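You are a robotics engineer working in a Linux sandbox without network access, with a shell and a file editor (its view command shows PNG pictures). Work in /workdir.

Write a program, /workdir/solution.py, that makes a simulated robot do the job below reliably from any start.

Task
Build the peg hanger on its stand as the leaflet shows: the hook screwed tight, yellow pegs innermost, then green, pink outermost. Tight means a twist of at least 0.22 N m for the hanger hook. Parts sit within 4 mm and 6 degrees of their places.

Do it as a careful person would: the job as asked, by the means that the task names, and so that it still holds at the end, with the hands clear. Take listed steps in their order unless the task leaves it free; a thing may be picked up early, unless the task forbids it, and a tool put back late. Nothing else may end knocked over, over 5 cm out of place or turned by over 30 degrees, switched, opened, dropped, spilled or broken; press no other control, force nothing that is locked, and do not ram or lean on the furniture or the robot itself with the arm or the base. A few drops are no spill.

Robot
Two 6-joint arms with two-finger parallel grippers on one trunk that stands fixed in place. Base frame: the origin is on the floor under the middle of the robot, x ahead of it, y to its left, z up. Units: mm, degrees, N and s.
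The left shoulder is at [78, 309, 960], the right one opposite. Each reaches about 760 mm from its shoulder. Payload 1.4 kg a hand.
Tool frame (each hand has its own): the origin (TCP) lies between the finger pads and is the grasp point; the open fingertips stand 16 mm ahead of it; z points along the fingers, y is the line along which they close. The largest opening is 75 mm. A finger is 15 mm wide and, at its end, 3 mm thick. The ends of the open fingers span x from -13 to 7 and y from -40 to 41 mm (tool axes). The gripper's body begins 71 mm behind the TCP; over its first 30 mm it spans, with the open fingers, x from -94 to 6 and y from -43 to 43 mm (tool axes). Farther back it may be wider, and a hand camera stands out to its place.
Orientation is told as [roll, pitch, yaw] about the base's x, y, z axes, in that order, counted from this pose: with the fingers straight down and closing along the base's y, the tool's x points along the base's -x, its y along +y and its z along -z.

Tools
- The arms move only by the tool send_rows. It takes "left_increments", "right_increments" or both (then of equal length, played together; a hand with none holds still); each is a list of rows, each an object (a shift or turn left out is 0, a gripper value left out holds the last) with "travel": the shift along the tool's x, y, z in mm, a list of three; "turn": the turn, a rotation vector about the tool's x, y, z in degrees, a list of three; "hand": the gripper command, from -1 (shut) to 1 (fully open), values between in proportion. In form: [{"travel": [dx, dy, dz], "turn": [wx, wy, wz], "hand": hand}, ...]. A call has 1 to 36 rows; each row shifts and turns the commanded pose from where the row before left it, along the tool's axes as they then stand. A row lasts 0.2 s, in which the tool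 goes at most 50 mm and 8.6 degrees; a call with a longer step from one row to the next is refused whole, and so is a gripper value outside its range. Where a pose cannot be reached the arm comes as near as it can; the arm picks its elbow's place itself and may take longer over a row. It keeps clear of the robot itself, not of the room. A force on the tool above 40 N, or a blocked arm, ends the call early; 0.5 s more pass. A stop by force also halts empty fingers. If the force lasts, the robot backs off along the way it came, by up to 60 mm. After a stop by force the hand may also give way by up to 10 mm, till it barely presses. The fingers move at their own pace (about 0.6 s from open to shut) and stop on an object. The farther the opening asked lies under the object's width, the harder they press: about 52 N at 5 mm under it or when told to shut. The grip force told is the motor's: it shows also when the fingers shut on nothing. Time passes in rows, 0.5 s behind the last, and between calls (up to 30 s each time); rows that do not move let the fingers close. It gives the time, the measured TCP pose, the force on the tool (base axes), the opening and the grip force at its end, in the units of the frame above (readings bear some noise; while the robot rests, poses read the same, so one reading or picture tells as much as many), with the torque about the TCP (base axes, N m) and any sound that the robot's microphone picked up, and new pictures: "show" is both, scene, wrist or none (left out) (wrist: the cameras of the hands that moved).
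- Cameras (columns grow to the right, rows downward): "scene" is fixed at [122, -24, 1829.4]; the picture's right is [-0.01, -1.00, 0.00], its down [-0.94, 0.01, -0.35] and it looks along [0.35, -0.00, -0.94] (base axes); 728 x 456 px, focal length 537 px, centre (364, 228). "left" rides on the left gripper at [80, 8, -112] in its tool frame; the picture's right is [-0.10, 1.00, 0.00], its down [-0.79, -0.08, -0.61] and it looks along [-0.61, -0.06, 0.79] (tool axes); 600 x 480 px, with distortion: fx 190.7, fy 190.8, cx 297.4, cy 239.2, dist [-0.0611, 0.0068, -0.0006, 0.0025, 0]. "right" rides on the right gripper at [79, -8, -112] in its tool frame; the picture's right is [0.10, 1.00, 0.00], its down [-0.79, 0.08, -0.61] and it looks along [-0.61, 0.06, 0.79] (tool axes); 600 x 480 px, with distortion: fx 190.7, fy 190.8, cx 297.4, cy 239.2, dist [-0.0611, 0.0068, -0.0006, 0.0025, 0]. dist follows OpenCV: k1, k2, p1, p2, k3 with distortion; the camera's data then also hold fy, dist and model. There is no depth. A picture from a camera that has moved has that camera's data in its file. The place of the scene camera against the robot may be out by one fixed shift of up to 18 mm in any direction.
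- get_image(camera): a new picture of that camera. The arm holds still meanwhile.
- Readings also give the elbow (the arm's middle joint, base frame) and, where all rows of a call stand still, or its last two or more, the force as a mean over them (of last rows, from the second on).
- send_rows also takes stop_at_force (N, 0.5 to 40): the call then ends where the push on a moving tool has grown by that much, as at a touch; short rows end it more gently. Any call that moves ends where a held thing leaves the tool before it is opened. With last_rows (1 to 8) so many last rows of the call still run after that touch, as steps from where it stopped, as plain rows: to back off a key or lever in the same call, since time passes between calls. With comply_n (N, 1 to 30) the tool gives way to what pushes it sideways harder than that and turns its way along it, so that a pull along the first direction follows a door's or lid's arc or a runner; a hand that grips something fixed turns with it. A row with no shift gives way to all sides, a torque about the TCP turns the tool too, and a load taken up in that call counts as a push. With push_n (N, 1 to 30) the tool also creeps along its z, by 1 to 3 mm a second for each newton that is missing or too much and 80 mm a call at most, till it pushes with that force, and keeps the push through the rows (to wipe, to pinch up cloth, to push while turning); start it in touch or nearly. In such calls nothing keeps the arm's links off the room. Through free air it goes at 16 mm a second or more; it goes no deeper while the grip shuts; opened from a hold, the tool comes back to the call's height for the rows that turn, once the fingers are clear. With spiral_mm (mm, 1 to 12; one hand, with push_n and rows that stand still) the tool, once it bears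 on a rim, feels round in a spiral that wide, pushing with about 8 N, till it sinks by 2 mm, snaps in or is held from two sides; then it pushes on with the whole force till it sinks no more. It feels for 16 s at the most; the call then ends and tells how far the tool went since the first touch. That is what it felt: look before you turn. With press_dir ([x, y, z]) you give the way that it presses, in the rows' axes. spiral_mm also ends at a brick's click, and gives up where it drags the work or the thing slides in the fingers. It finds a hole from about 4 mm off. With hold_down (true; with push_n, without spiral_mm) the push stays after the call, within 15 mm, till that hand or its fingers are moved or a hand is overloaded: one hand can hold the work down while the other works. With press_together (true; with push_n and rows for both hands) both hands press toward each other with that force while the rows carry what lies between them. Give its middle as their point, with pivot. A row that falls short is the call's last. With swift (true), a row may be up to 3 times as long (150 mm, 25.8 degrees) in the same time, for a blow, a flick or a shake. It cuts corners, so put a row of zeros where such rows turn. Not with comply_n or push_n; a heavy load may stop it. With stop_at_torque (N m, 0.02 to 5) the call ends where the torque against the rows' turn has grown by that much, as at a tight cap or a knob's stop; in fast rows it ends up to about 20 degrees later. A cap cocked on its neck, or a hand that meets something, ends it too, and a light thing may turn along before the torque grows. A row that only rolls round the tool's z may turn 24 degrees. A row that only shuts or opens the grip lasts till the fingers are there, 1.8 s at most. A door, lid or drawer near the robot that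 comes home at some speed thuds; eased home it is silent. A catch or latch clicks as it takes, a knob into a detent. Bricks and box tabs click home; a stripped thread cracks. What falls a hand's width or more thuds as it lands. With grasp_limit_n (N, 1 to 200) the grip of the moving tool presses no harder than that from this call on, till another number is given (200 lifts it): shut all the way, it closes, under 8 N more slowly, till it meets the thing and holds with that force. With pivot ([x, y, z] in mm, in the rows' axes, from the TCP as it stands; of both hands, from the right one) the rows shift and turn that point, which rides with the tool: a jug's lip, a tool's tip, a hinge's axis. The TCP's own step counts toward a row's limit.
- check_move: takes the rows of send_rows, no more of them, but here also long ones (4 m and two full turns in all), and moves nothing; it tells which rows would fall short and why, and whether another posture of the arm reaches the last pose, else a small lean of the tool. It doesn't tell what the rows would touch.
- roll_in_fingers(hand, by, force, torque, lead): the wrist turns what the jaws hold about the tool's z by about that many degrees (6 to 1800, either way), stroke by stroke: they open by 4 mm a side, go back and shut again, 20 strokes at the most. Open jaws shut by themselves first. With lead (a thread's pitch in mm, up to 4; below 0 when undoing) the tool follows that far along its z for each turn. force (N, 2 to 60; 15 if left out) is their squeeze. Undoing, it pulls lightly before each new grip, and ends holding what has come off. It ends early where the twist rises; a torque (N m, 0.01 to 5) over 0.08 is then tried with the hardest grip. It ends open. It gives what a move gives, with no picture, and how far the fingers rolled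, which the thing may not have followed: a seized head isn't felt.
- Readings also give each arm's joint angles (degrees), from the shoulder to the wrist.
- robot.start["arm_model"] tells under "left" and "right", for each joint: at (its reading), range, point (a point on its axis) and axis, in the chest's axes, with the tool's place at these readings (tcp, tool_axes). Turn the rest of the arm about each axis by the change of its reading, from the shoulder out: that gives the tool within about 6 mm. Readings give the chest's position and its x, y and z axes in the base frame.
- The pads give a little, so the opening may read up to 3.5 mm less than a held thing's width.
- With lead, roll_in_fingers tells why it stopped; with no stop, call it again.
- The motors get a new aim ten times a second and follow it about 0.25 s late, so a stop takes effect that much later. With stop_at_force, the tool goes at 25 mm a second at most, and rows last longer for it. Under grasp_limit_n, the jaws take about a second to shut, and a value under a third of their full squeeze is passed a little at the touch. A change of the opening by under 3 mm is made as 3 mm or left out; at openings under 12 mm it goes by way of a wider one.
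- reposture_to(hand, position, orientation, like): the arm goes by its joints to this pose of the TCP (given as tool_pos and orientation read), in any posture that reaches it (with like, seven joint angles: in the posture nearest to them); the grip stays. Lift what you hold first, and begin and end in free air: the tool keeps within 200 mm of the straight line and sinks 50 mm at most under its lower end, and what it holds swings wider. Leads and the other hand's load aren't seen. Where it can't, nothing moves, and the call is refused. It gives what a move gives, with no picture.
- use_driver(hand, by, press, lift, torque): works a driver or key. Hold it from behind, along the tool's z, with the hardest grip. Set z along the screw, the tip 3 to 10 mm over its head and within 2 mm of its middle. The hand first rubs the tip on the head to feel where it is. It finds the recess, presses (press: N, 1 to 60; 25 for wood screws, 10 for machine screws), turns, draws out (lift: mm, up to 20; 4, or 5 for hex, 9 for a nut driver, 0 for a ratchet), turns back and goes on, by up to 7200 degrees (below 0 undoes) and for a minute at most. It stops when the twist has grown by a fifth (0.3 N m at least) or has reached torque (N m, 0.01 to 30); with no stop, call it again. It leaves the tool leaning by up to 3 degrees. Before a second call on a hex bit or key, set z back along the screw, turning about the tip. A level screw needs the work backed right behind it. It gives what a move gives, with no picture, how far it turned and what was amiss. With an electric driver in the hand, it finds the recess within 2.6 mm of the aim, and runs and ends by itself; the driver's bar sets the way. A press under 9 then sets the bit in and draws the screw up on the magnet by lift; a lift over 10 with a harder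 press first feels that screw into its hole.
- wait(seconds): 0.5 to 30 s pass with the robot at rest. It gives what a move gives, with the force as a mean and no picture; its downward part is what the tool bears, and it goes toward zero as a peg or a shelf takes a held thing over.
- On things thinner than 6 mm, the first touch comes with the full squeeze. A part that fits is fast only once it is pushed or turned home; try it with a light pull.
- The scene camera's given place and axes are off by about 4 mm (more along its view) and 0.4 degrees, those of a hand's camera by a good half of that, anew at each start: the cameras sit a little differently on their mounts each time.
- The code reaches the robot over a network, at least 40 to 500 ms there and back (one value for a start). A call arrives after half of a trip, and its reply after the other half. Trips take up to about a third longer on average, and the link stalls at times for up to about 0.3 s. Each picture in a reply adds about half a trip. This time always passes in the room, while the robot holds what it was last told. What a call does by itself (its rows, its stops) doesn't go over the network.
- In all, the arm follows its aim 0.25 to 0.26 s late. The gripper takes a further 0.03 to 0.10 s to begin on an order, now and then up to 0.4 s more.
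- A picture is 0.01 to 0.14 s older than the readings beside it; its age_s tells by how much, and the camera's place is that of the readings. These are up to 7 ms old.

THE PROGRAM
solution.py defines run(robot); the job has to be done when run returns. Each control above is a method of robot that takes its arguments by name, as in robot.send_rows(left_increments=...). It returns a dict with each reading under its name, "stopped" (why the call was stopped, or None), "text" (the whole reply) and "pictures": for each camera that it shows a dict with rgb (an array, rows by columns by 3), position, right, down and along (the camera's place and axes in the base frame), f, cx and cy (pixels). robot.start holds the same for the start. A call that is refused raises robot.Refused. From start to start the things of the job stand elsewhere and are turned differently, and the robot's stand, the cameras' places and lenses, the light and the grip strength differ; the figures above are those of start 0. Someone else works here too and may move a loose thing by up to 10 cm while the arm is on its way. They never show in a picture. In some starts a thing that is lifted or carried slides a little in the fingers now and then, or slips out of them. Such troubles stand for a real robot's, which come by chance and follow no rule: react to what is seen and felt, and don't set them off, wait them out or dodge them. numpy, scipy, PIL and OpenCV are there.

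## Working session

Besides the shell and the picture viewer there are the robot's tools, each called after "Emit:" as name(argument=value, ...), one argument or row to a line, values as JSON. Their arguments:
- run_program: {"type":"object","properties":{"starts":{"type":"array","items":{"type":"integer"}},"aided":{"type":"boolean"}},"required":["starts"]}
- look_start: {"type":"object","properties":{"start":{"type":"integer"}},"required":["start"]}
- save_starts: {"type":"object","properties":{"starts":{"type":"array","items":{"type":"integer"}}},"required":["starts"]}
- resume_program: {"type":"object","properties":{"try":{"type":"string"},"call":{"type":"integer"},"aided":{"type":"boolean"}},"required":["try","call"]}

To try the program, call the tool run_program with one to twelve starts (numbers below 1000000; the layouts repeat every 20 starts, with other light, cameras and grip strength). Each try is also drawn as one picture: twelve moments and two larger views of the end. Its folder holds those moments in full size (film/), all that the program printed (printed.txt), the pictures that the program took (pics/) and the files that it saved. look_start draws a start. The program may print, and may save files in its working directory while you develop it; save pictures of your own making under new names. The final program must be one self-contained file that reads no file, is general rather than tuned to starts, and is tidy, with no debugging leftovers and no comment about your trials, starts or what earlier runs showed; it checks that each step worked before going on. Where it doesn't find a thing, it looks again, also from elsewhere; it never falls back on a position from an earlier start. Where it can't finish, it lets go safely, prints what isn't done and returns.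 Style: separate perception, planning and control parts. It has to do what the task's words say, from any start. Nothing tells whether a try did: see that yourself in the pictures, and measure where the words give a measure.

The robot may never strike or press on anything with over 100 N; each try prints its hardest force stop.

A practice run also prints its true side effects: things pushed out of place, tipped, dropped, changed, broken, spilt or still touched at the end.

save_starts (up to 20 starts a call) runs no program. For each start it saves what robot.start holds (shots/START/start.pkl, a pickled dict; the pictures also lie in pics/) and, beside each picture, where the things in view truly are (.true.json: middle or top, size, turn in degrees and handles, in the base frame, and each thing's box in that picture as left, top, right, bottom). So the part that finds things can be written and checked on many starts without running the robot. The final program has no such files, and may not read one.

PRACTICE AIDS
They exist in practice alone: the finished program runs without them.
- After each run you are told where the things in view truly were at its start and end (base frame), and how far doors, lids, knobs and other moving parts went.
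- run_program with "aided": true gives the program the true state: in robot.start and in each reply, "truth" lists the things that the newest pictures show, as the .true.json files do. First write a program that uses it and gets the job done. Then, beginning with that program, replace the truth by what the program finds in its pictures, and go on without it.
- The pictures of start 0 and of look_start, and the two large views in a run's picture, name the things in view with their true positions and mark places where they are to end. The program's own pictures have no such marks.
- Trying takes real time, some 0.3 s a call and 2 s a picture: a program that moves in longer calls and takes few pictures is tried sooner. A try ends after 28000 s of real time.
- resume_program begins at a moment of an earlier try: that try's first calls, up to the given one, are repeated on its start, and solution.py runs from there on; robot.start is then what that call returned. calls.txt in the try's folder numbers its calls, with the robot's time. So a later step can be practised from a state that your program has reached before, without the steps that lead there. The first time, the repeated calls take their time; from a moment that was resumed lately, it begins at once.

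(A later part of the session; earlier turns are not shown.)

```bash
cd /workdir && cat src/d_world.py
```

```text
# How far a thing may have shifted: by a knock, by a slip in the fingers, or by a turn between the pads.
KNOCK, SLIP, PIVOT = spread(3.5, 4), (3.5, 1, 3.5, 2.5, 9, 2.5), (0.7, 0.3, 0.7, 1, 8, 1)
# How far a thing may be from resting flat: where it was set out, or where it fell.
FLAT, PROPPED = spread(0.5, 0.3), np.array([0.5, 0.5, 12, 10, 10, 0.3])


class Belief:
    """A Kalman filter over the robot's calibration and the poses of all things."""

    def __init__(self):
        self.mean, self.covariance, self.used = np.zeros(300), np.zeros((300, 300)), 0

    def add(self, sigma, mean=0.0):
        block = slice(self.used, self.used + len(sigma))
        self.used, self.mean[block] = block.stop, mean
        self.loosen(block, sigma)
        return block

    def rows(self, block, matrix):
        """A Jacobian that is this matrix on the block and zero elsewhere."""
        jacobian = np.zeros((len(matrix), len(self.mean)))
        jacobian[:, block] = matrix
        return jacobian

    def spread_of(self, jacobian):
        return jacobian @ self.covariance @ jacobian.T

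    def loosen(self, block, sigma):
        self.covariance[block, block] += np.diag(np.square(sigma))

    def redefine(self, block, jacobian, sigma):
        """Makes the block's error a function of all errors, plus fresh noise."""
        own, cross = self.spread_of(jacobian), jacobian @ self.covariance
        self.covariance[block], self.covariance[:, block] = cross, cross.T
        self.covariance[block, block] = own
        self.loosen(block, sigma)

    def update(self, jacobian, surprise, noise):
        cross = self.covariance @ jacobian.T
        gain = cross @ np.linalg.inv(jacobian @ cross + noise)
        self.mean += gain @ surprise
        self.covariance -= gain @ cross.T
        self.covariance = (self.covariance + self.covariance.T) / 2


def told_pose(readings, side):
    rotation = Rotation.from_euler("xyz", readings[side + "_orientation"], degrees=True).as_matrix()
    return pose(rotation @ np.diag([-1.0, 1, -1]), readings[side + "_tool_pos"])


class Limb:
    """Where one arm truly is, given what its motors read.

    The joints' zero errors mainly turn the tool: for a hand that reaches down, a shift makes up for the rest.
    """
    REACHING_DOWN = np.array([0.0, 45, 85, 50, 90, 0])
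    PLAY = np.array([0.14, 0.09, 0.06, 0.12, 0.16, 0.12])
    MASSES = np.array([1.2, 1.0, 0.5, 0.8])
    CARRIED_BY = np.triu(np.ones((4, 4)))[[0, 0, 1, 2, 3, 3]]

    def __init__(self, side, start, belief):
        self.side, self.belief = side, belief
        self.linkage = Linkage(start["arm_model"][side], np.array(start["chest position"]))
        self.mount = inverse(told_pose(start, side)) @ View(side, start["pictures"][side]).told
        self.offsets, self.shift = belief.add([1.5, 1.2, 1.2, 4, 2, 4]), belief.add(np.zeros(3))
        belief.redefine(self.shift, belief.rows(self.offsets, -self.linkage.jacobian(self.REACHING_DOWN)[:3]), [4] * 3)
        self.sag = belief.add([0, 0.05, 0.08, 0.25, 0.5, 0.8], [0, 0.02, 0.06, 0.28, 0.68, 1.5])
        self.footing = belief.add([1.5, 1.5, 1.5, 0.6, 0.8, 0])
        self.mount_error = belief.add(spread(1.5, 0.3))
        self.play = belief.add(self.PLAY)
        self.joints, self.opening = self.linkage.backward(told_pose(start, side)), 75.0
        self.snags = collections.deque(maxlen=8)

    def note(self, joints):
        """Takes new motor angles; the play in the joints is then another."""
        travel = np.abs(joints - self.joints).max()
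        if travel > 0.12:
            self.belief.mean[self.play] *= 0.4
            self.belief.redefine(self.play, self.belief.rows(self.play, 0.4 * np.eye(6)), 0.92 * self.PLAY)
            self.belief.loosen(self.offsets, [0.004 * np.sqrt(travel)] * 6)
        self.joints = joints

    def gravity(self, joints):
        """The torque of the arm's own weight about each joint, N m."""
        tool, points, axes = self.linkage.chain(joints)
        centres = np.array([points[1:3].mean(0), points[2:4].mean(0), points[4], apply(tool, np.array([-35, 0, -90]))])
        moments = np.cross(centres[None] - points[:, None], -0.0098 * Z) @ axes[..., None]
        return (moments[..., 0] * self.MASSES * self.CARRIED_BY).sum(1)

    def shifting(self, joints):
        """The changes of the angles that shift the tool by a millimetre along each axis."""
        return np.linalg.solve(self.linkage.jacobian(self.linkage.within(joints, 2)), np.eye(6, 3))

    def bend(self, joints):
        """By how much the links stand off the motors' angles."""
        mean = self.belief.mean
        return mean[self.offsets] + mean[self.sag] * self.gravity(joints) + self.shifting(joints) @ mean[self.shift]

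    def base(self):
        foot = pose(position=self.linkage.base)
        return nudge(foot, self.belief.mean[self.footing]) @ inverse(foot)

    def chain(self, joints):
        tool, points, _ = self.linkage.chain(joints + self.bend(joints))
        base = self.base()
        return base @ tool, apply(base, points)

    def tool(self):
        """The tool's pose now and its Jacobian on the belief."""
        angles = self.joints + self.bend(self.joints) + self.belief.mean[self.play]
        tool, slopes, rows = self.base() @ self.linkage.forward(angles), self.linkage.jacobian(angles), self.belief.rows
        return tool, (rows(self.offsets, slopes) + rows(self.play, slopes)
                      + rows(self.sag, slopes * self.gravity(self.joints))
                      + rows(self.shift, slopes @ self.shifting(self.joints))
                      + rows(self.footing, carried(tool[:3, 3] - self.linkage.base)))

    def attached(self, place, block):
        """Pose and Jacobian of something fixed to the tool, whose own error is in this block."""
        tool, jacobian = self.tool()
        place = tool @ nudge(place, self.belief.mean[block])
        return place, carried(place[:3, 3] - tool[:3, 3]) @ jacobian + self.belief.rows(block, turned(tool))

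    def rough_joints(self, tools):
        """About the motor angles for many tool poses; the elbow is told as straight as it may have to be."""
        tools = inverse(self.base()) @ tools
        elbow = self.linkage.backward(tools)[..., 2]
        tools[..., :3, 3] -= self.belief.mean[self.shift]
        joints = self.linkage.backward(tools) - self.belief.mean[self.offsets]
        joints[..., 2] = np.minimum(elbow, joints[..., 2] - 0.7 * (elbow - joints[..., 2]))
        return joints

    def joints_for(self, tool):
        """The motor angles that truly put the tool there."""
        angles = joints = self.linkage.backward(inverse(self.base()) @ tool)
        for share in (0.7, 0.8, 1, 1, 1):
            joints = joints + share * (angles - self.bend(joints) - joints)
        return joints

    def bodies(self, joints=None, opening=None):
        tool, points = self.chain(self.joints if joints is None else joints)
        hand = gripper(self.opening if opening is None else opening)
        return [(body, tool @ place) for body, place in hand] + links(points)


@dataclass(eq=False)
class Thing:
    """One real thing; its place is in its holder's tool frame while it is held.  Home: seen to be right in its seat."""
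    part: Part
    colour: str
    block: slice
    place: np.ndarray = None
    holder: Limb = None
    seat: "Seat" = None
    home: bool = False
    loose: bool = True

    def __str__(self):
        return f"{self.colour} {self.part.name}"


@dataclass(eq=False)
class Seat:
    """A place for a part on another thing: its poses there, how deep it goes in, its leading point,
    how far aside it may seem when it is in, and how far it has to be screwed on before it stays."""
    base: Thing
    poses: list
    depth: float
    tip: np.ndarray
    doubt: float = 4.0
    screw: float = 0.0


class World:
    """What is known of the robot and the things on the table."""

    def __init__(self, start):
        self.belief = Belief()
        self.limbs = {side: Limb(side, start, self.belief) for side in ("left", "right")}
        self.scene_error = self.belief.add(spread(11, 0.4))
        self.things = []

    def new(self, part, colour, loose=True):
        self.things.append(Thing(part, colour, self.belief.add(np.zeros(6)), loose=loose))
        return self.things[-1]

    def known(self, *left_out):
        return [thing for thing in self.things if thing.place is not None and thing not in left_out]

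    def locate(self, thing):
        if thing.holder:
            return thing.holder.attached(thing.place, thing.block)
        return nudge(thing.place, self.belief.mean[thing.block]), self.belief.rows(thing.block, np.eye(6))

    def pose(self, thing):
        return self.locate(thing)[0] if thing.holder else nudge(thing.place, self.belief.mean[thing.block])

    def grip(self, thing):
        """A held thing's pose in the tool frame."""
        return nudge(thing.place, self.belief.mean[thing.block])

    def put(self, thing, place, sigma, like=None, holder=None):
        """Sets a thing's pose, as uncertain as the given (pose, Jacobian) that it hangs on, and sigma more."""
        jacobian = np.zeros((6, len(self.belief.mean)))
        if like:
            jacobian = carried(place[:3, 3] - like[0][:3, 3]) @ like[1]
        if holder:
            tool, of_tool = holder.tool()
            jacobian = turned(tool).T @ (jacobian - carried(place[:3, 3] - tool[:3, 3]) @ of_tool)
            place = inverse(tool) @ place
        thing.place, thing.holder, thing.seat, thing.home, self.belief.mean[thing.block] = place, holder, None, False, 0
        self.belief.redefine(thing.block, jacobian, sigma)

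    def held_by(self, limb):
        return next((thing for thing in self.things if thing.holder is limb), None)

    def view(self, camera, picture):
        view = View(camera, picture)
        if camera in self.limbs:
            limb = self.limbs[camera]
            limb.note(limb.linkage.backward(view.told @ inverse(limb.mount)))
        return view

    def camera(self, view):
        if view.camera in self.limbs:
            limb = self.limbs[view.camera]
            return limb.attached(limb.mount, limb.mount_error)
        return nudge(view.told, self.belief.mean[self.scene_error]), self.belief.rows(self.scene_error, np.eye(6))

    def matcher(self, view, thing):
        view.pose = self.camera(view)[0]
        screens = [(other.part.body, self.pose(other), -0.15) for other in self.known(thing)]
        for side, limb in self.limbs.items():
            bodies = limb.bodies()
            screens += [(*body, 1.5) for body in bodies[:3]] if side == view.camera else [(*body, 6) for body in bodies]
        alike = [(other.part.body, self.pose(other), 2) for other in self.known(thing) if other.colour == thing.colour]
        return Matcher(view, thing.part, thing.colour, screens, alike)

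    def relation(self, view, thing):
        """A thing's pose, and the Jacobian of its twist as the camera would see it."""
        (place, of_thing), (camera, of_camera) = self.locate(thing), self.camera(view)
        return place, of_thing - carried(place[:3, 3] - camera[:3, 3]) @ of_camera

    def mishap(self, thing, sigma):
        """The covariance of a shift of a thing at rest or, along the tool's axes, of a held one between the pads."""
        if not thing.holder:
            return np.diag(np.square(sigma))
        tool = thing.holder.tool()[0]
        root = carried(self.pose(thing)[:3, 3] - apply(tool, 10 * Z)) @ turned(tool) * sigma
        return root @ root.T

    def measure(self, view, thing, shift=None):
        """Updates the belief by the thing's look in a picture.  True: seen; False: not there; None: no telling.

        With a shift that it may have had, the thing is sought that far; else it counts only where it was expected.
        """
        place, jacobian = self.relation(view, thing)
        expected, matcher = self.belief.spread_of(jacobian), self.matcher(view, thing)
        if not view.shows(apply(place, thing.part.body.core)).any():
            return None
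        fit = matcher.fit(place, 2 * expected + np.diag(spread(0.5, 0.5) ** 2))
        for reach, doubtful in ((0.3, 0.75), (1, 0.68), (1, 0.6), (4, GOOD_FIT)) if shift is not None else ():
            if fit and fit.quality < doubtful:
                fit = matcher.better(fit, matcher.fit(place, 2 * expected + reach * self.mishap(thing, shift)), 0.02 + 0.03 * reach)
        if shift is not None and fit and not (thing.holder or thing.seat):
            fit = matcher.unmistaken(fit)
        TRACE(view, thing, fit, place, expected)
        if fit is None or fit.quality < (0.8 if thing.holder else 0.9 if matcher.pale and fit.evidence > 150 else 1) * GOOD_FIT:
            missing = fit and fit.seen > 0.45 and (fit.quality < 0.35 or not thing.seat)
            return False if missing and shift is not None else None
        return self.absorb(view, thing, fit, shift)

    def absorb(self, view, thing, fit, shift=KNOCK):
        """Takes in a fit; one far off what was expected means that the thing, or else the hand, has shifted."""
        place, jacobian = self.relation(view, thing)
        moved = between(place, fit.pose)
        surprise = moved + fit.pull
        if surprise @ np.linalg.solve(self.belief.spread_of(jacobian) + fit.covariance, surprise) > (18 if shift is None else 25):
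            if shift is None or thing.home and fit.evidence < 60:
                return None
            if thing.holder:
                axes = turned(thing.holder.tool()[0])
                self.belief.covariance[thing.block, thing.block] += axes.T @ self.mishap(thing, shift) @ axes
            elif norm(moved[3:]) > 90:
                self.put(thing, fit.pose, spread(10, 5))
                return self.absorb(view, thing, fit)
            elif thing.loose:
                self.jostle(thing, spread(norm(moved[:3]) + 0.5, norm(moved[3:]) + 0.5))
                if thing.seat and thing.seat.base.seat:
                    self.jostle(thing.seat.base, spread(0.3, 2))
            if view.camera in self.limbs and not (thing.holder or view.placed):
                self.belief.loosen(self.limbs[view.camera].play, 3 * Limb.PLAY)
        self.belief.update(jacobian, surprise, fit.covariance)
        view.placed |= not thing.holder
        return True

    def discover(self, view, things, rests, slack=FLAT, support=None):
        """Hunts a picture for things of one kind that have no known place, on the table or on top of another thing."""
        missing, area = [thing for thing in things if thing.place is None], TABLE_AREA
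        if not missing:
            return
        if support:
            corners = apply(self.pose(support), support.part.body.corners)
            area = np.array([corners.min(0), corners.max(0)])[:, :2]
            rests = [shifted(rest, (corners[:, 2].max() - TABLE) * Z) for rest in rests]
        part, colour = missing[0].part, missing[0].colour
        claimed = [(other.part.body, self.pose(other), 8 if other.part is LEAFLET else 4) for other in self.known()
                   if other.colour == colour or other.part is LEAFLET]
        for fit in self.matcher(view, missing[0]).hunt(rests, 0.7 * slack, claimed, area, 6 + 3 * len(missing)):
            place = laid(rests, fit.pose, view.pose[:3, 3])
            shown = fit.quality > GOOD_FIT + 0.05 and fit.seen > (0.25 if part is LEAFLET else 0.5)
            if missing and shown and self.vacant(part, place):
                thing = missing.pop(0)
                self.put(thing, place, RESTING * spread(30, 30) + slack)
                self.absorb(view, thing, fit)

    def square_up(self, view, stand):
        """Finds how the stand's tenon is turned, which only a close picture tells."""
        (place, jacobian), matcher = self.locate(stand), Matcher(view, TENON, stand.colour, [])
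        view.pose, jacobian[5] = self.camera(view)[0], 0
        place = max((place @ at(yaw=yaw) for yaw in range(-45, 45, 2)), key=matcher.contrast)
        self.put(stand, place, (0, 0, 0, 0, 0, 4), (place, jacobian))

    def misfit(self, thing, seat):
        """How far the thing is from its place at the seat's mouth, and the Jacobian of that."""
        (place, of_thing), (base, of_base) = self.locate(thing), self.locate(seat.base)
        point, home = (apply(frame, seat.tip + seat.depth * Z) for frame in (place, base @ seat.poses[0]))
        return point - home, (carried(point - place[:3, 3]) @ of_thing - carried(home - base[:3, 3]) @ of_base)[:3]

    def judge(self, thing):
        """Notes whether a thing sits in its seat, straight and all the way down."""
        miss = self.misfit(thing, thing.seat)[0]
        tilt = lean(inverse(self.pose(thing.seat.base)) @ self.pose(thing))
        thing.home = norm(miss[:2]) < thing.seat.doubt and miss[2] < 4.5 and tilt < 8
        LOG("JUDGE", thing, miss, tilt, thing.home)
        if thing.home:
            self.tie(thing, thing.seat, 1.2)

    def tie(self, thing, seat, lift):
        """Takes in that a thing is in this seat, if perhaps so far up in it: each of the two then tells of the other."""
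        miss, jacobian = self.misfit(thing, seat)
        self.belief.update(jacobian, -miss, np.diag([0.6, 0.6, lift]) ** 2)

    def align(self, thing, place, sigma):
        """Takes in that a thing is turned about as in this pose."""
        now, jacobian = self.locate(thing)
        self.belief.update(jacobian[5:], [yaw_of(place @ inverse(now))], sigma ** 2)

    def occupant(self, seat):
        return next((thing for thing in self.things if thing.seat is seat), None)

    def filled(self, seat):
        return any(thing.seat is seat and thing.home for thing in self.things)

    def stack(self, thing):
        """A thing and all that sits on it."""
        return [thing] + [rider for other in self.things if other.seat and other.seat.base is thing for rider in self.stack(other)]

    def forget(self, thing):
        for rider in self.stack(thing):
            rider.place = rider.seat = rider.holder = None

    def expect(self, view, things, seat):
        """Looks whether one of these things whose place is unknown is in this seat."""
        thing = next((thing for thing in things if thing.place is None), None)
        if thing is None or seat.base.place is None or self.occupant(seat):
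            return
        for local in seat.poses[::3]:
            self.put(thing, self.pose(seat.base) @ local, (1.2, 1.2, 0.6, 1.5, 1.5, 3), self.locate(seat.base))
            if self.measure(view, thing):
                thing.seat = seat
                return self.judge(thing)
            self.forget(thing)

    def read_holes(self, view, seats, pegs):
        """Looks which of the pegs, listed by colour, is in each of these seats."""
        for seat in (seat for seat in seats if seat.base.place is not None):
            view.pose = self.camera(view)[0]
            head = view.cells(apply(self.pose(seat.base) @ seat.poses[0], PEG.body.core * (1, 1, 0)))
            colour = max(PEG_COLOURS, key=lambda name: view.colours[name][head].mean())
            if view.colours[colour][head].mean() > 0.4:
                self.expect(view, pegs[colour], seat)

    def jostle(self, thing, sigma, pivot=np.zeros(3)):
        """Notes that a thing may have shifted, with all that sits on it, about this point of it."""
        pivot = apply(self.pose(thing), pivot)
        slopes = sum(self.belief.rows(rider.block, carried(self.pose(rider)[:3, 3] - pivot).T) for rider in self.stack(thing))
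        self.belief.covariance += slopes.T @ np.diag(np.square(sigma)) @ slopes

    def swing(self, thing, angle):
        """Notes that a thing was turned about its upright axis, with all that sits on it."""
        centre = self.pose(thing)[:3, 3]
        for rider in self.stack(thing):
            self.belief.mean[rider.block] += between(self.pose(rider), swung(self.pose(rider), centre, angle))
        self.jostle(thing, (0, 0, 0, 0, 0, 0.4 * angle))

    def vacant(self, part, place):
        core = apply(place, part.body.core)
        return all((other.part.body.distance(apply(inverse(self.pose(other)), core)) < 0).mean() < 0.2
                   for other in self.known())


def laid(rests, place, eye):
    """The nearest way of resting on the table, slid along the line of sight."""
    rest = max(rests, key=lambda rest: rest[2, :3] @ place[2, :3])
    ray = place[:3, 3] - eye
    spot = place[:3, 3] + ray * (TABLE + rest[2, 3] - place[2, 3]) / ray[2]
    return pose(rot(yaw_of(place @ inverse(rest)) * Z) @ rest[:3, :3], spot)


def TRACE(*arguments):
    pass
```

```bash
cd /workdir && cat src/f_control.py && sed -n 1,330p src/g_job.py
```

```text
# ======================================================================================
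# Control
# ======================================================================================

class Setback(Exception):
    """A step did not work; the job looks again and tries anew."""


class Resistance(Setback):
    """A turn has met with the torque at which it was to stop."""


class Ruin(Setback):
    """Something has gone wrong that the job cannot mend."""


class Hand:
    """Drives one soft arm.  Its joints stick, so fine moves carry a small tremor that dies away."""
    STIFFNESS = np.array([80, 80, 80, 10, 10, 10]) * RAD
    FRICTION = np.array([0.25, 0.2, 0.25, 0.42, 0.55, 0.38])
    FRICTION_PER_LOAD = np.array([0, 0.09, 0.06, 0.25, 0.2, 0])
    TREMOR_SIGNS = np.array([1, 1, -1, -1, -1, 1])

    def __init__(self, robot, world, side):
        self.robot, self.world, self.side = robot, world, side
        self.limb = world.limbs[side]
        self.linkage = self.limb.linkage
        self.aim, self.target = told_pose(robot.start, side), self.limb.joints
        self.reply, self.refuge, self.misses, self.adrift = robot.start, None, np.zeros((0, 6)), True

    def take(self, reply):
        """Notes the readings.  A stop is a setback, unless the arm was only held up when it had arrived."""
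        self.reply = reply
        NOTE(self, reply)
        for side, limb in self.world.limbs.items():
            limb.note(limb.linkage.backward(told_pose(reply, side)))
            limb.opening = reply[side + "_gripper_width"]
        if reply["stopped"]:
            self.aim, self.adrift = told_pose(reply, self.side), True
            if "blocked" not in reply["stopped"] or np.abs(self.limb.joints - self.target).max() > 1.5:
                self.target = self.limb.joints
                raise (Resistance if "torque grew" in reply["stopped"] else Setback)(reply["stopped"])
        if "out of reach" in reply["text"]:
            self.anchor()
            raise Setback("the arm fell short")

    def anchor(self):
        """Makes the robot's commanded pose known: the rows only add to it, and a stop sets it adrift."""
        self.aim, self.target, self.adrift = told_pose(self.reply, self.side), self.limb.joints, False
        self.take(self.robot.reposture_to(hand=self.side, position=self.reply[self.side + "_tool_pos"],
                                          orientation=self.reply[self.side + "_orientation"],
                                          like=self.reply[self.side + "_joint angles"]))

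    def send(self, path, opening=None, **options):
        """Commands these joint angles, one after the other."""
        rows = []
        for joints in path:
            limits = self.linkage.limits
            goal = self.linkage.forward(np.clip(joints, limits[:, 0] + (1, 1, -3, 1, 1, 1), limits[:, 1] - 1))
            goal = shifted(goal, self.trim(goal[:3, 3]))
            start, twist = self.aim, between(self.aim, goal)
            count = int(max(norm(twist[:3]) / 48, norm(twist[3:]) / 8.3)) + 1
            for share in np.arange(1, count + 1) / count:
                ahead = nudge(start, share * twist)
                step = between(np.eye(4), inverse(self.aim) @ ahead)
                rows.append({"travel": step[:3].tolist(), "turn": step[3:].tolist()})
                self.aim = ahead
        if opening is not None:
            rows[0]["hand"] = 2 * opening / FULL_OPENING - 1
        for first in range(0, len(rows), 36):
            self.take(self.robot.send_rows(**{self.side + "_increments": rows[first:first + 36]}, **options))
            if self.reply["stopped"]:
                break

    def trembling(self, path, calming=10, strength=1.6):
        """The path with a tremor on it, which fades while the arm stays at its end."""
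        sizes = np.r_[np.full(len(path), strength), np.linspace(strength, 0.55, calming), 0]
        path = list(path) + [path[-1]] * (calming + 1)
        tremor = self.TREMOR_SIGNS * (self.FRICTION + self.FRICTION_PER_LOAD * np.abs(self.limb.gravity(self.target)))
        return [joints + tremor * size * (-1) ** row for row, (joints, size) in enumerate(zip(path, sizes))]

    def tool(self):
        return self.limb.tool()[0]

    def sweep(self, waypoints, opening=None):
        """A quick move through free air that ends slowly."""
        if self.adrift:
            self.anchor()
        path = spaced(self.linkage, [self.target] + waypoints, 30, 7)
        quick, slow = path[:-1], spaced(self.linkage, ([self.target] + path)[-2:], 6, 2)
        self.target = waypoints[-1]
        self.send(quick + self.trembling(slow, 7), opening)
        miss = self.correct()
        if norm(miss[:3]) > 15 or norm(miss[3:]) > 3:
            self.misses, self.adrift = self.misses[1:], True
            raise Setback("the arm did not get there")

    def correct(self):
        """At rest in free air: gives the twist that is missing to the target, and allows for it from now on."""
        tool = self.linkage.forward(self.limb.joints)
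        miss, trim = between(tool, self.linkage.forward(self.target)), self.trim(tool[:3, 3])
        LOG("  miss", self.side, miss, trim, self.target)
        self.misses = np.vstack([np.r_[tool[:3, 3], np.clip(miss[:3] + trim, -8, 8)], self.misses])
        return miss

    def trim(self, position):
        """The shift of the command that makes up for the misses noted lately near this position."""
        weights = 0.75 ** np.arange(len(self.misses)) * np.exp(-0.5 * (norm(self.misses[:, :3] - position) / 70) ** 2)
        return weights @ self.misses[:, 3:] / (weights.sum() + 0.9)

    def line(self, goal, step, wobble):
        start = self.limb.chain(self.target)[0]
        twist = between(start, goal)
        count = int(1.3 * max(norm(twist[:3]), 2 * norm(twist[3:])) / step) + 1
        tools = [shifted(nudge(start, twist * np.sin(row / count * np.pi / 2)), wobble * np.sqrt(row / count) * rot(50 * row * Z) @ X)
                 for row in range(1, count)]
        return [self.limb.joints_for(tool) for tool in tools + [goal]]

    def glide(self, goal, step=4.0, force=0.0, calming=10, wobble=0.0):
        """A straight move that ends slowly; it may spiral round its line and may end pressing down with a force."""
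        path = self.line(goal, step, wobble)
        if self.linkage.room(path[-1]) < min(-1, self.linkage.room(self.target) - 1):
            raise Setback("the arm does not reach that far")
        self.target = path[-1]
        self.send(self.trembling(path + [self.pressing(self.target, force)] * bool(force), calming))

    def turn(self, centre, angle, force, stop_at_torque=None):
        """Swings the tool round an upright axis while it presses down; with no torque to stop at, it trembles."""
        start, count = self.limb.chain(self.target)[0], int(abs(angle) / 3) + 1
        path = [self.limb.joints_for(swung(start, centre, angle * (row + 1) / count)) for row in range(count)]
        self.target, path = path[-1], [self.pressing(joints, force) for joints in path]
        if stop_at_torque:
            self.send(path, stop_at_torque=stop_at_torque)
        else:
            self.send(self.trembling(path, 7))

    def pressing(self, joints, force):
        """The command, a little past these angles, at which the tool bears down with this force."""
        return joints - self.linkage.jacobian(joints)[2] * force / RAD / 1000 / self.STIFFNESS

    def settle(self, goal, across, upright, point=None, tries=3):
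        """Brings the tool, or a point that it carries, to rest at the goal in free air."""
        point = goal[:3, 3] if point is None else point
        for _ in range(tries):
            self.glide(goal, 8)
            miss = carried(point - goal[:3, 3]) @ self.correct()
            if norm(miss[:2]) < across and abs(miss[2]) < upright:
                return

    def withdraw(self):
        """Goes straight back to where the hand was last in free air."""
        self.glide(self.limb.chain(self.linkage.within(self.refuge, 1))[0], 7, calming=3)
        self.refuge = None

    def relax(self):
        """Takes all load off the arm where it stands."""
        self.target = self.limb.joints
        self.send(self.trembling([self.target], 4, 0.9))

    def fingers(self, opening):
        self.send([self.target] * 5, opening)

    def grasp(self, width):
        """Shuts the fingers and tells whether they hold something so wide."""
        self.fingers(0)
        LOG("shut", self.limb.opening, width)
        return -4 < self.limb.opening - width < 2.5

    def view(self):
        return self.world.view(self.side, self.robot.get_image(camera=self.side)["pictures"][self.side])


def LOG(*arguments):
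    pass


def NOTE(*arguments):
    pass


# ======================================================================================
# The job
# ======================================================================================

PARKED = np.array([-55.0, 5, 95, 80, 90, 0])
QUARTERS, ALL_ROUND = range(0, 360, 90), range(0, 360, 15)
# Where a hand goes to look, told for the left one: x, y, z, heading and tilt.
FIRST_LOOKOUTS = ((370, 250, 960, 0, 35), (450, 330, 930, -50, 30), (400, 110, 910, -15, 40))
MORE_LOOKOUTS = ((560, 300, 930, -10, 40), (520, 170, 1000, -20, 15), (430, 30, 1000, -45, 10), (430, 420, 930, 25, 30))
# The same, from the foot of the stand.
HANGER_LOOKOUTS = ((-110, 40, 200, -10, 35), (-10, 130, 200, -65, 35))
# The torque read includes the joints' friction, so the hook is pulled well past the 0.22 N m that make it tight.
SNUG, TIGHT, AMPLY_TIGHT = 0.2, 0.35, 0.48
# How far the hub can turn either way on its tenon.
HUB_PLAY = 2.25
# A peg so far from the middle of a ring cannot be in it.
BESIDE_RING = 13.0


def peg_seat(base, x, y, z):
    return Seat(base, [at(x, y, z + PEG_HEAD, yaw) for yaw in ALL_ROUND], PEG_LENGTH - PEG_HEAD, -PEG_LENGTH * Z, doubt=8)


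@contextlib.contextmanager
def noting_snags(carry, place):
    """Notes the arm's posture with the thing at this place, and drops the note if the work there goes well."""
    carry.limb.snags.append(carry.limb.rough_joints(place @ carry.grasp.tool))
    yield
    carry.limb.snags.pop()


@dataclass
class Step:
    """One step of the job: how to tell that it is done, how to work on it, and how many goes it may take."""
    name: str
    done: callable
    work: callable
    goes: int


class Job:
    def __init__(self, robot):
        self.robot, self.world = robot, World(robot.start)
        self.planner = Planner(self.world)
        self.hands = {side: Hand(robot, self.world, side) for side in self.world.limbs}
        new = self.world.new
        self.leaflet, self.rack, self.stand = new(LEAFLET, "white"), new(RACK, "wood"), new(STAND, "wood", loose=False)
        self.hub, self.hook, self.rails = new(HUB, "white"), new(HOOK, "white"), new(RAILS, "wood")
        self.arms = [new(ARM, "blue") for _ in range(4)]
        self.pegs = {colour: [new(PEG, colour) for _ in range(4)] for colour in PEG_COLOURS}
        self.holes = [peg_seat(self.rack, x, y, RACK_TOP) for x, y in RACK_HOLES]
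        self.tenon = Seat(self.stand, [at(z=POST_TOP, yaw=yaw) for yaw in QUARTERS], TENON_TOP - POST_TOP, np.zeros(3))
        self.sockets = [Seat(self.hub, [at(yaw=yaw) @ at(SOCKET - TONGUE, 0, HUB_TOP + ARM_THICK)],
                             -TONGUE_END - ARM_THICK, np.array([TONGUE, 0, TONGUE_END])) for yaw in QUARTERS]
        self.stud = Seat(self.hub, [at(z=STUD_TOP - 1.5, yaw=yaw) for yaw in ALL_ROUND], 1.5, np.zeros(3), screw=70)
        self.rings = {colour: [peg_seat(arm, x, 0, 0) for arm in self.arms] for colour, x in zip(PEG_COLOURS, RINGS)}
        self.surveyed = self.inspected = self.tight = False
        self.screwed, self.dragged, self.square = 0.0, [], None
        self.latest, self.fumbles, self.absences = None, 0, 0

    # ---- The leaflet's steps

    def steps(self):
        def mounting(name, things, seats, spare=()):
            locked = not spare and self.screwed > 150
            return Step(name, lambda: locked or all(map(self.world.filled, seats)), lambda: self.mount(things, seats, spare),
                        10 + 5 * len(seats))

        yield Step("find the parts", lambda: self.surveyed, self.survey, 4)
        yield mounting("put the hub on the stand", [self.hub], [self.tenon])
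        yield mounting("put the arms into the hub", self.arms, self.sockets)
        yield Step("check the arms", lambda: self.inspected or self.hook.holder or self.screwed, self.inspect, 8)
        yield mounting("put the hook on the hub", [self.hook], [self.stud])
        yield Step("screw the hook tight", lambda: self.tight, self.tighten, 10)
        for colour, pegs in self.pegs.items():
            yield mounting(f"hang the {colour} pegs", pegs, self.rings[colour], self.holes)
        yield Step("check the hanger", lambda: self.inspected, self.inspect, 8)

    def open_steps(self):
        return [step for step in self.steps() if not step.done()]

    def build(self):
        """Works on the first open step, and after a setback gets clear and goes on, until all is done or one will not go."""
        goes, trouble = collections.Counter(), None
        for step in iter(lambda: next(iter(self.open_steps()), None), None):
            goes[step.name] += 1
            if goes[step.name] > step.goes or isinstance(trouble, Ruin):
                print(f"Cannot {step.name}: {trouble or 'it does not come right'}.")
                break
            DUMP(f"{step.name.replace(' ', '_')}_{goes[step.name]}")
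            trouble = self.attempt(step.work)
        for _ in range(4):
            if not self.attempt(self.finish):
                break
        for step in self.open_steps():
            print("Not done:", step.name)

    def attempt(self, work):
        """Does some work and gives the setback that it met, if any; a refused call or a failed sum counts as one."""
        try:
            self.recover()
            work()
        except Exception as setback:
            LOG("SETBACK", setback)
            return setback

    def finish(self):
        for thing in self.things_held():
            self.lay_aside(self.hands[thing.holder.side], thing)
        for hand in self.hands.values():
            self.park(hand)

    def next_seat(self, seats, things):
        """The seat to fill next: opposite a filled one, to keep the hanger level, or else the farthest."""
        world = self.world
        supply = np.mean([world.pose(thing)[:3, 3] for thing in things if thing.place is not None], axis=0)

        def urgency(seat):
            spot = apply(world.pose(seat.base), seat.poses[0][:3, 3])
            opposite = seats[(seats.index(seat) + 2) % len(seats)]
            return world.occupant(seat) is not None, world.filled(opposite), spot[0] + 0.3 * norm(spot - supply)

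        return max((seat for seat in seats if not world.filled(seat)), key=urgency)

    def mount(self, things, seats, spare):
        """Carries one of the things to the next seat or, where no single grasp will do, a stage nearer to it."""
        world = self.world
        carry, held = None, next((thing for thing in self.things_held()), None)
        if not held:
            self.find(things)
            if all(map(world.filled, seats)):
                return
        seat = self.next_seat(seats, things)
        if not held and world.occupant(seat) and not self.inspected:
            return self.inspect()
        if not held:
            free = [world.occupant(seat)] if world.occupant(seat) else [thing for thing in things if thing.seat not in seats]
            carry = self.plan(free, seat, spare)
            with noting_snags(carry, world.pose(carry.thing)):
                self.pick(carry)
            held = carry.thing
        if not carry or not self.still_possible(carry):
            carry = self.plan([held], seat, spare, Grasp(inverse(world.grip(held)), held.holder.opening + 1, 1.3))
        with noting_snags(carry, carry.goal.pose):
            self.place(carry)

    def things_held(self):
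        return [thing for thing in self.world.things if thing.holder]

    def plan(self, things, seat, stopovers, grip=None):
        carry = self.planner.plan(things, seat, [other for other in stopovers if not self.world.occupant(other)], grip)
        if carry is None:
            for view in () if grip else self.tour(FIRST_LOOKOUTS):
                self.search(view, fallen=True)
            raise Setback(f"no way to bring the {things[0]} to its place")
        LOG("PLAN", carry.thing, carry.limb.side, carry.score, carry.grasp.width, self.world.pose(carry.thing)[:3, 3], carry.goal.pose[:3, 3], carry.goal.seat is seat, (carry.goal.pose @ carry.grasp.tool)[:3, 2])
        return carry

    def still_possible(self, carry):
        """Whether the thing sits in the fingers about as planned."""
        grip = self.world.grip(carry.thing)
        slip = between(carry.grasp.tool, inverse(grip))
        LOG("grip", slip)
        return norm(slip[:3]) < 4 and norm(slip[3:]) < 5 and np.isfinite(
            ease(carry.limb, (carry.goal.pose @ inverse(grip))[None], carry.goal.depth)[0])

    def recover(self):
        """Gets both hands into free air; a thing that has given trouble time and again is laid aside."""
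        for hand in self.hands.values():
            held = self.world.held_by(hand.limb)
            if held and hand.limb.opening < 3:
                self.world.forget(held)
            elif held and held.part is PEG and hand.refuge is not None:
                self.leave_threaded(held)
            held = self.world.held_by(hand.limb)
            if hand.refuge is not None:
                if not held:
                    hand.fingers(min(FULL_OPENING, max(hand.limb.opening + 10, 30)))
                hand.withdraw()
            self.fumbles += bool(held)
            if held and self.fumbles > 2:
                self.lay_aside(hand, held)

    def leave_threaded(self, peg):
        """Gives a held peg up to a ring or hole that it is deep in: drawn back, its handles would catch under the rim."""
        world = self.world
        for seat in self.holes + sum(self.rings.values(), []):
            if seat.base.place is not None and not world.occupant(seat):
                miss, place = world.misfit(peg, seat)[0], world.pose(peg)
                if norm(miss[:2]) < BESIDE_RING and -10 < miss[2] < 22:
                    world.put(peg, at(*place[:3, 3] - miss, yaw_of(place)), spread(1.5, 3), world.locate(seat.base))
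                    peg.seat, self.inspected = seat, False
                    return

    # ---- The hook

    def tighten(self):
        """Screws the hook down by quarter turns, with a new grip for each."""
        world, hand = self.world, self.hands["left"]
        for stroke in range(32):
            hook = world.pose(self.hook)
            upright = at(*hook[:3, 3], yaw_of(hook))
            grasp = max(TURNING_GRASPS, key=lambda grasp: free_turn(hand.limb, upright @ grasp.tool, hook[:3, 3]))
            tool = upright @ grasp.tool
            refuge = shifted(tool, 1.4 * way_in(tool))
            if not stroke:
                self.go(hand, refuge, FULL_OPENING)
                self.look_at_hanger(hand, self.hook)
            hand.refuge = hand.limb.joints_for(refuge)
            hand.glide(tool, 12 if stroke else 8, calming=7)
            hand.correct()
            for attempt in range(3):
                self.look_at_hanger(hand, self.hook)
                tool = pose(upright[:3, :3], world.pose(self.hook)[:3, 3]) @ grasp.tool
                LOG("hook", self.screwed, (inverse(world.pose(self.hub)) @ world.pose(self.hook))[:3, 3], between(hand.tool(), tool), yaw_of(world.pose(self.hub)))
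                if norm(between(hand.tool(), tool)[:3]) < 2.2 + 0.5 * attempt:
                    break
                hand.settle(tool, 1.5, 2, tries=2)
            if not hand.grasp(grasp.width):
                raise Setback("the hook was missed by the fingers")
            self.stroke(hand, grasp)
            hand.relax()
            hand.fingers(FULL_OPENING)
            if self.tight:
                return self.retire(hand, self.hook)
        raise Setback("the hook does not come tight")

    def stroke(self, hand, grasp):
        """Turns the hook as far as the arm can swing, or until it is tight; it drags the hub to the end of its play."""
        world, before = self.world, hand.tool()
        self.dragged.append(world.pose(self.hub))
        centre = world.pose(self.hook)[:3, 3]
        height = apply(inverse(world.pose(self.hub)), centre)[2]
        try:
            hand.turn(centre, -np.clip(free_turn(hand.limb, before, centre) - 12, 2, 95), 2.5, SNUG)
        except Resistance:
            hub = world.pose(self.hub)
            self.square = hub @ at(yaw=HUB_PLAY + np.median([yaw_of(inverse(hub) @ other) for other in self.dragged]))
            self.tight = self.pull_tight(hand, centre)
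        finally:
            angle = -between(before, hand.tool())[5]
            self.screwed += angle
            hub = world.locate(self.hub)
            local = at(z=max(HOOK_HOME, height - THREAD_PITCH * angle / 360),
                       yaw=yaw_of(inverse(hub[0]) @ hand.tool() @ inverse(grasp.tool)))
            world.put(self.hook, hub[0] @ local, (0.5, 0.5, 0.7, 0.7, 0.7, 3), hub)
            self.hook.seat = self.stud
            LOG("stroke", angle, hand.reply[hand.side + "_torque"], hand.reply[hand.side + "_ft_force"])

    def pull_tight(self, hand, centre):
        """Turns on by small steps while the torque rises; False if it does not, or the arm can go no farther."""
        torques = []
        while len(torques) < 14 and free_turn(hand.limb, hand.tool(), centre) > 3:
            hand.turn(centre, -2, 0)
            torques.append(hand.reply[hand.side + "_torque"][2])
            LOG("pull", torques[-1], hand.limb.opening)
            if min(torques[-2:]) > TIGHT and (torques[-1] > AMPLY_TIGHT or sum(np.greater(torques, TIGHT)) > 4):
                return True
        return False

    # ---- Looking

    def search(self, view, fallen=False):
        """Hunts a picture for all things whose place is unknown: where they belong or, if asked, lying anyhow."""
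        world = self.world
        for thing in (self.leaflet, self.rack, self.stand):
            world.discover(view, [thing], thing.part.rests)
        for thing in (self.hub, self.hook):
            world.discover(view, [thing], [at()])
        if self.surveyed:
            world.discover(view, self.arms, [at(z=ARM_THICK)], support=self.rails)
            for things, seat in [([self.hub], self.tenon), *((self.arms, socket) for socket in self.sockets), ([self.hook], self.stud)]:
                world.expect(view, things, seat)
        else:
            world.discover(view, self.arms, [at(z=RAIL_TOP + ARM_THICK)])
        world.read_holes(view, self.holes + (sum(self.rings.values(), []) if self.tight else []), self.pegs)
        for things in ([self.hub], self.arms, [self.hook], *self.pegs.values()) if fallen else ():
            for support in [None] + [self.rack] * (self.rack.place is not None):
                world.discover(view, things, things[0].part.rests, PROPPED, support)

    def scene(self):
        return self.world.view("scene", self.robot.get_image(camera="scene")["pictures"]["scene"])

    def overview(self):
        for hand in self.hands.values():
            self.park(hand)
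        return self.scene()

    def visits(self, lookouts, origin=(0, 0, 0)):
        """Brings each hand in turn to each of these places."""
        for side, sign in (("right", -1), ("left", 1)):
            hand = self.hands[side]
            for x, y, z, heading, tilt in lookouts:
                self.go(hand, lookout(hand.limb, np.add(origin, (x, sign * y, z)), sign * heading, tilt), FULL_OPENING)
                yield hand

    def tour(self, lookouts):
        """Hand pictures from these places; known things are measured in them, or forgotten if they are not there."""
        world = self.world
        for hand in self.visits(lookouts):
            view = hand.view()
            for thing in sorted(world.known(self.rails), key=lambda thing: (thing is not self.stand, thing.part is PEG)):
                if thing.place is not None and norm(world.pose(thing)[:3, 3] - view.told[:3, 3]) < 480 + thing.part.body.radius:
                    if world.measure(view, thing, None if thing.seat in self.holes else KNOCK) is False:
                        if thing.loose and not thing.seat:
                            world.forget(thing)
            yield view

    def survey(self):
        world = self.world
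        self.search(self.scene())
        for hand in self.hands.values():
            hand.sweep([PARKED])
        self.search(self.scene())
        for view in self.tour(FIRST_LOOKOUTS):
            self.search(view)
        self.find([self.stand, self.rack, self.hub, self.hook, *self.arms, *itertools.chain(*self.pegs.values())])
        self.study_stand(self.hands["left"])
        middle = np.mean([world.pose(arm)[:3, 3] for arm in self.arms], axis=0)
        world.put(self.rails, at(*middle[:2], TABLE, yaw_of(world.pose(self.arms[0]))), RESTING, world.locate(self.arms[0]))
        self.surveyed = True

    def study_stand(self, hand):
        for index, heading in enumerate((-20, -55)):
            self.go(hand, lookout(hand.limb, self.world.pose(self.stand)[:3, 3] + (TENON_TOP + 35) * Z, heading, 35), FULL_OPENING)
            view = hand.view()
            if not self.world.measure(view, self.stand, KNOCK):
                raise Setback("the stand is not where it seemed")
```

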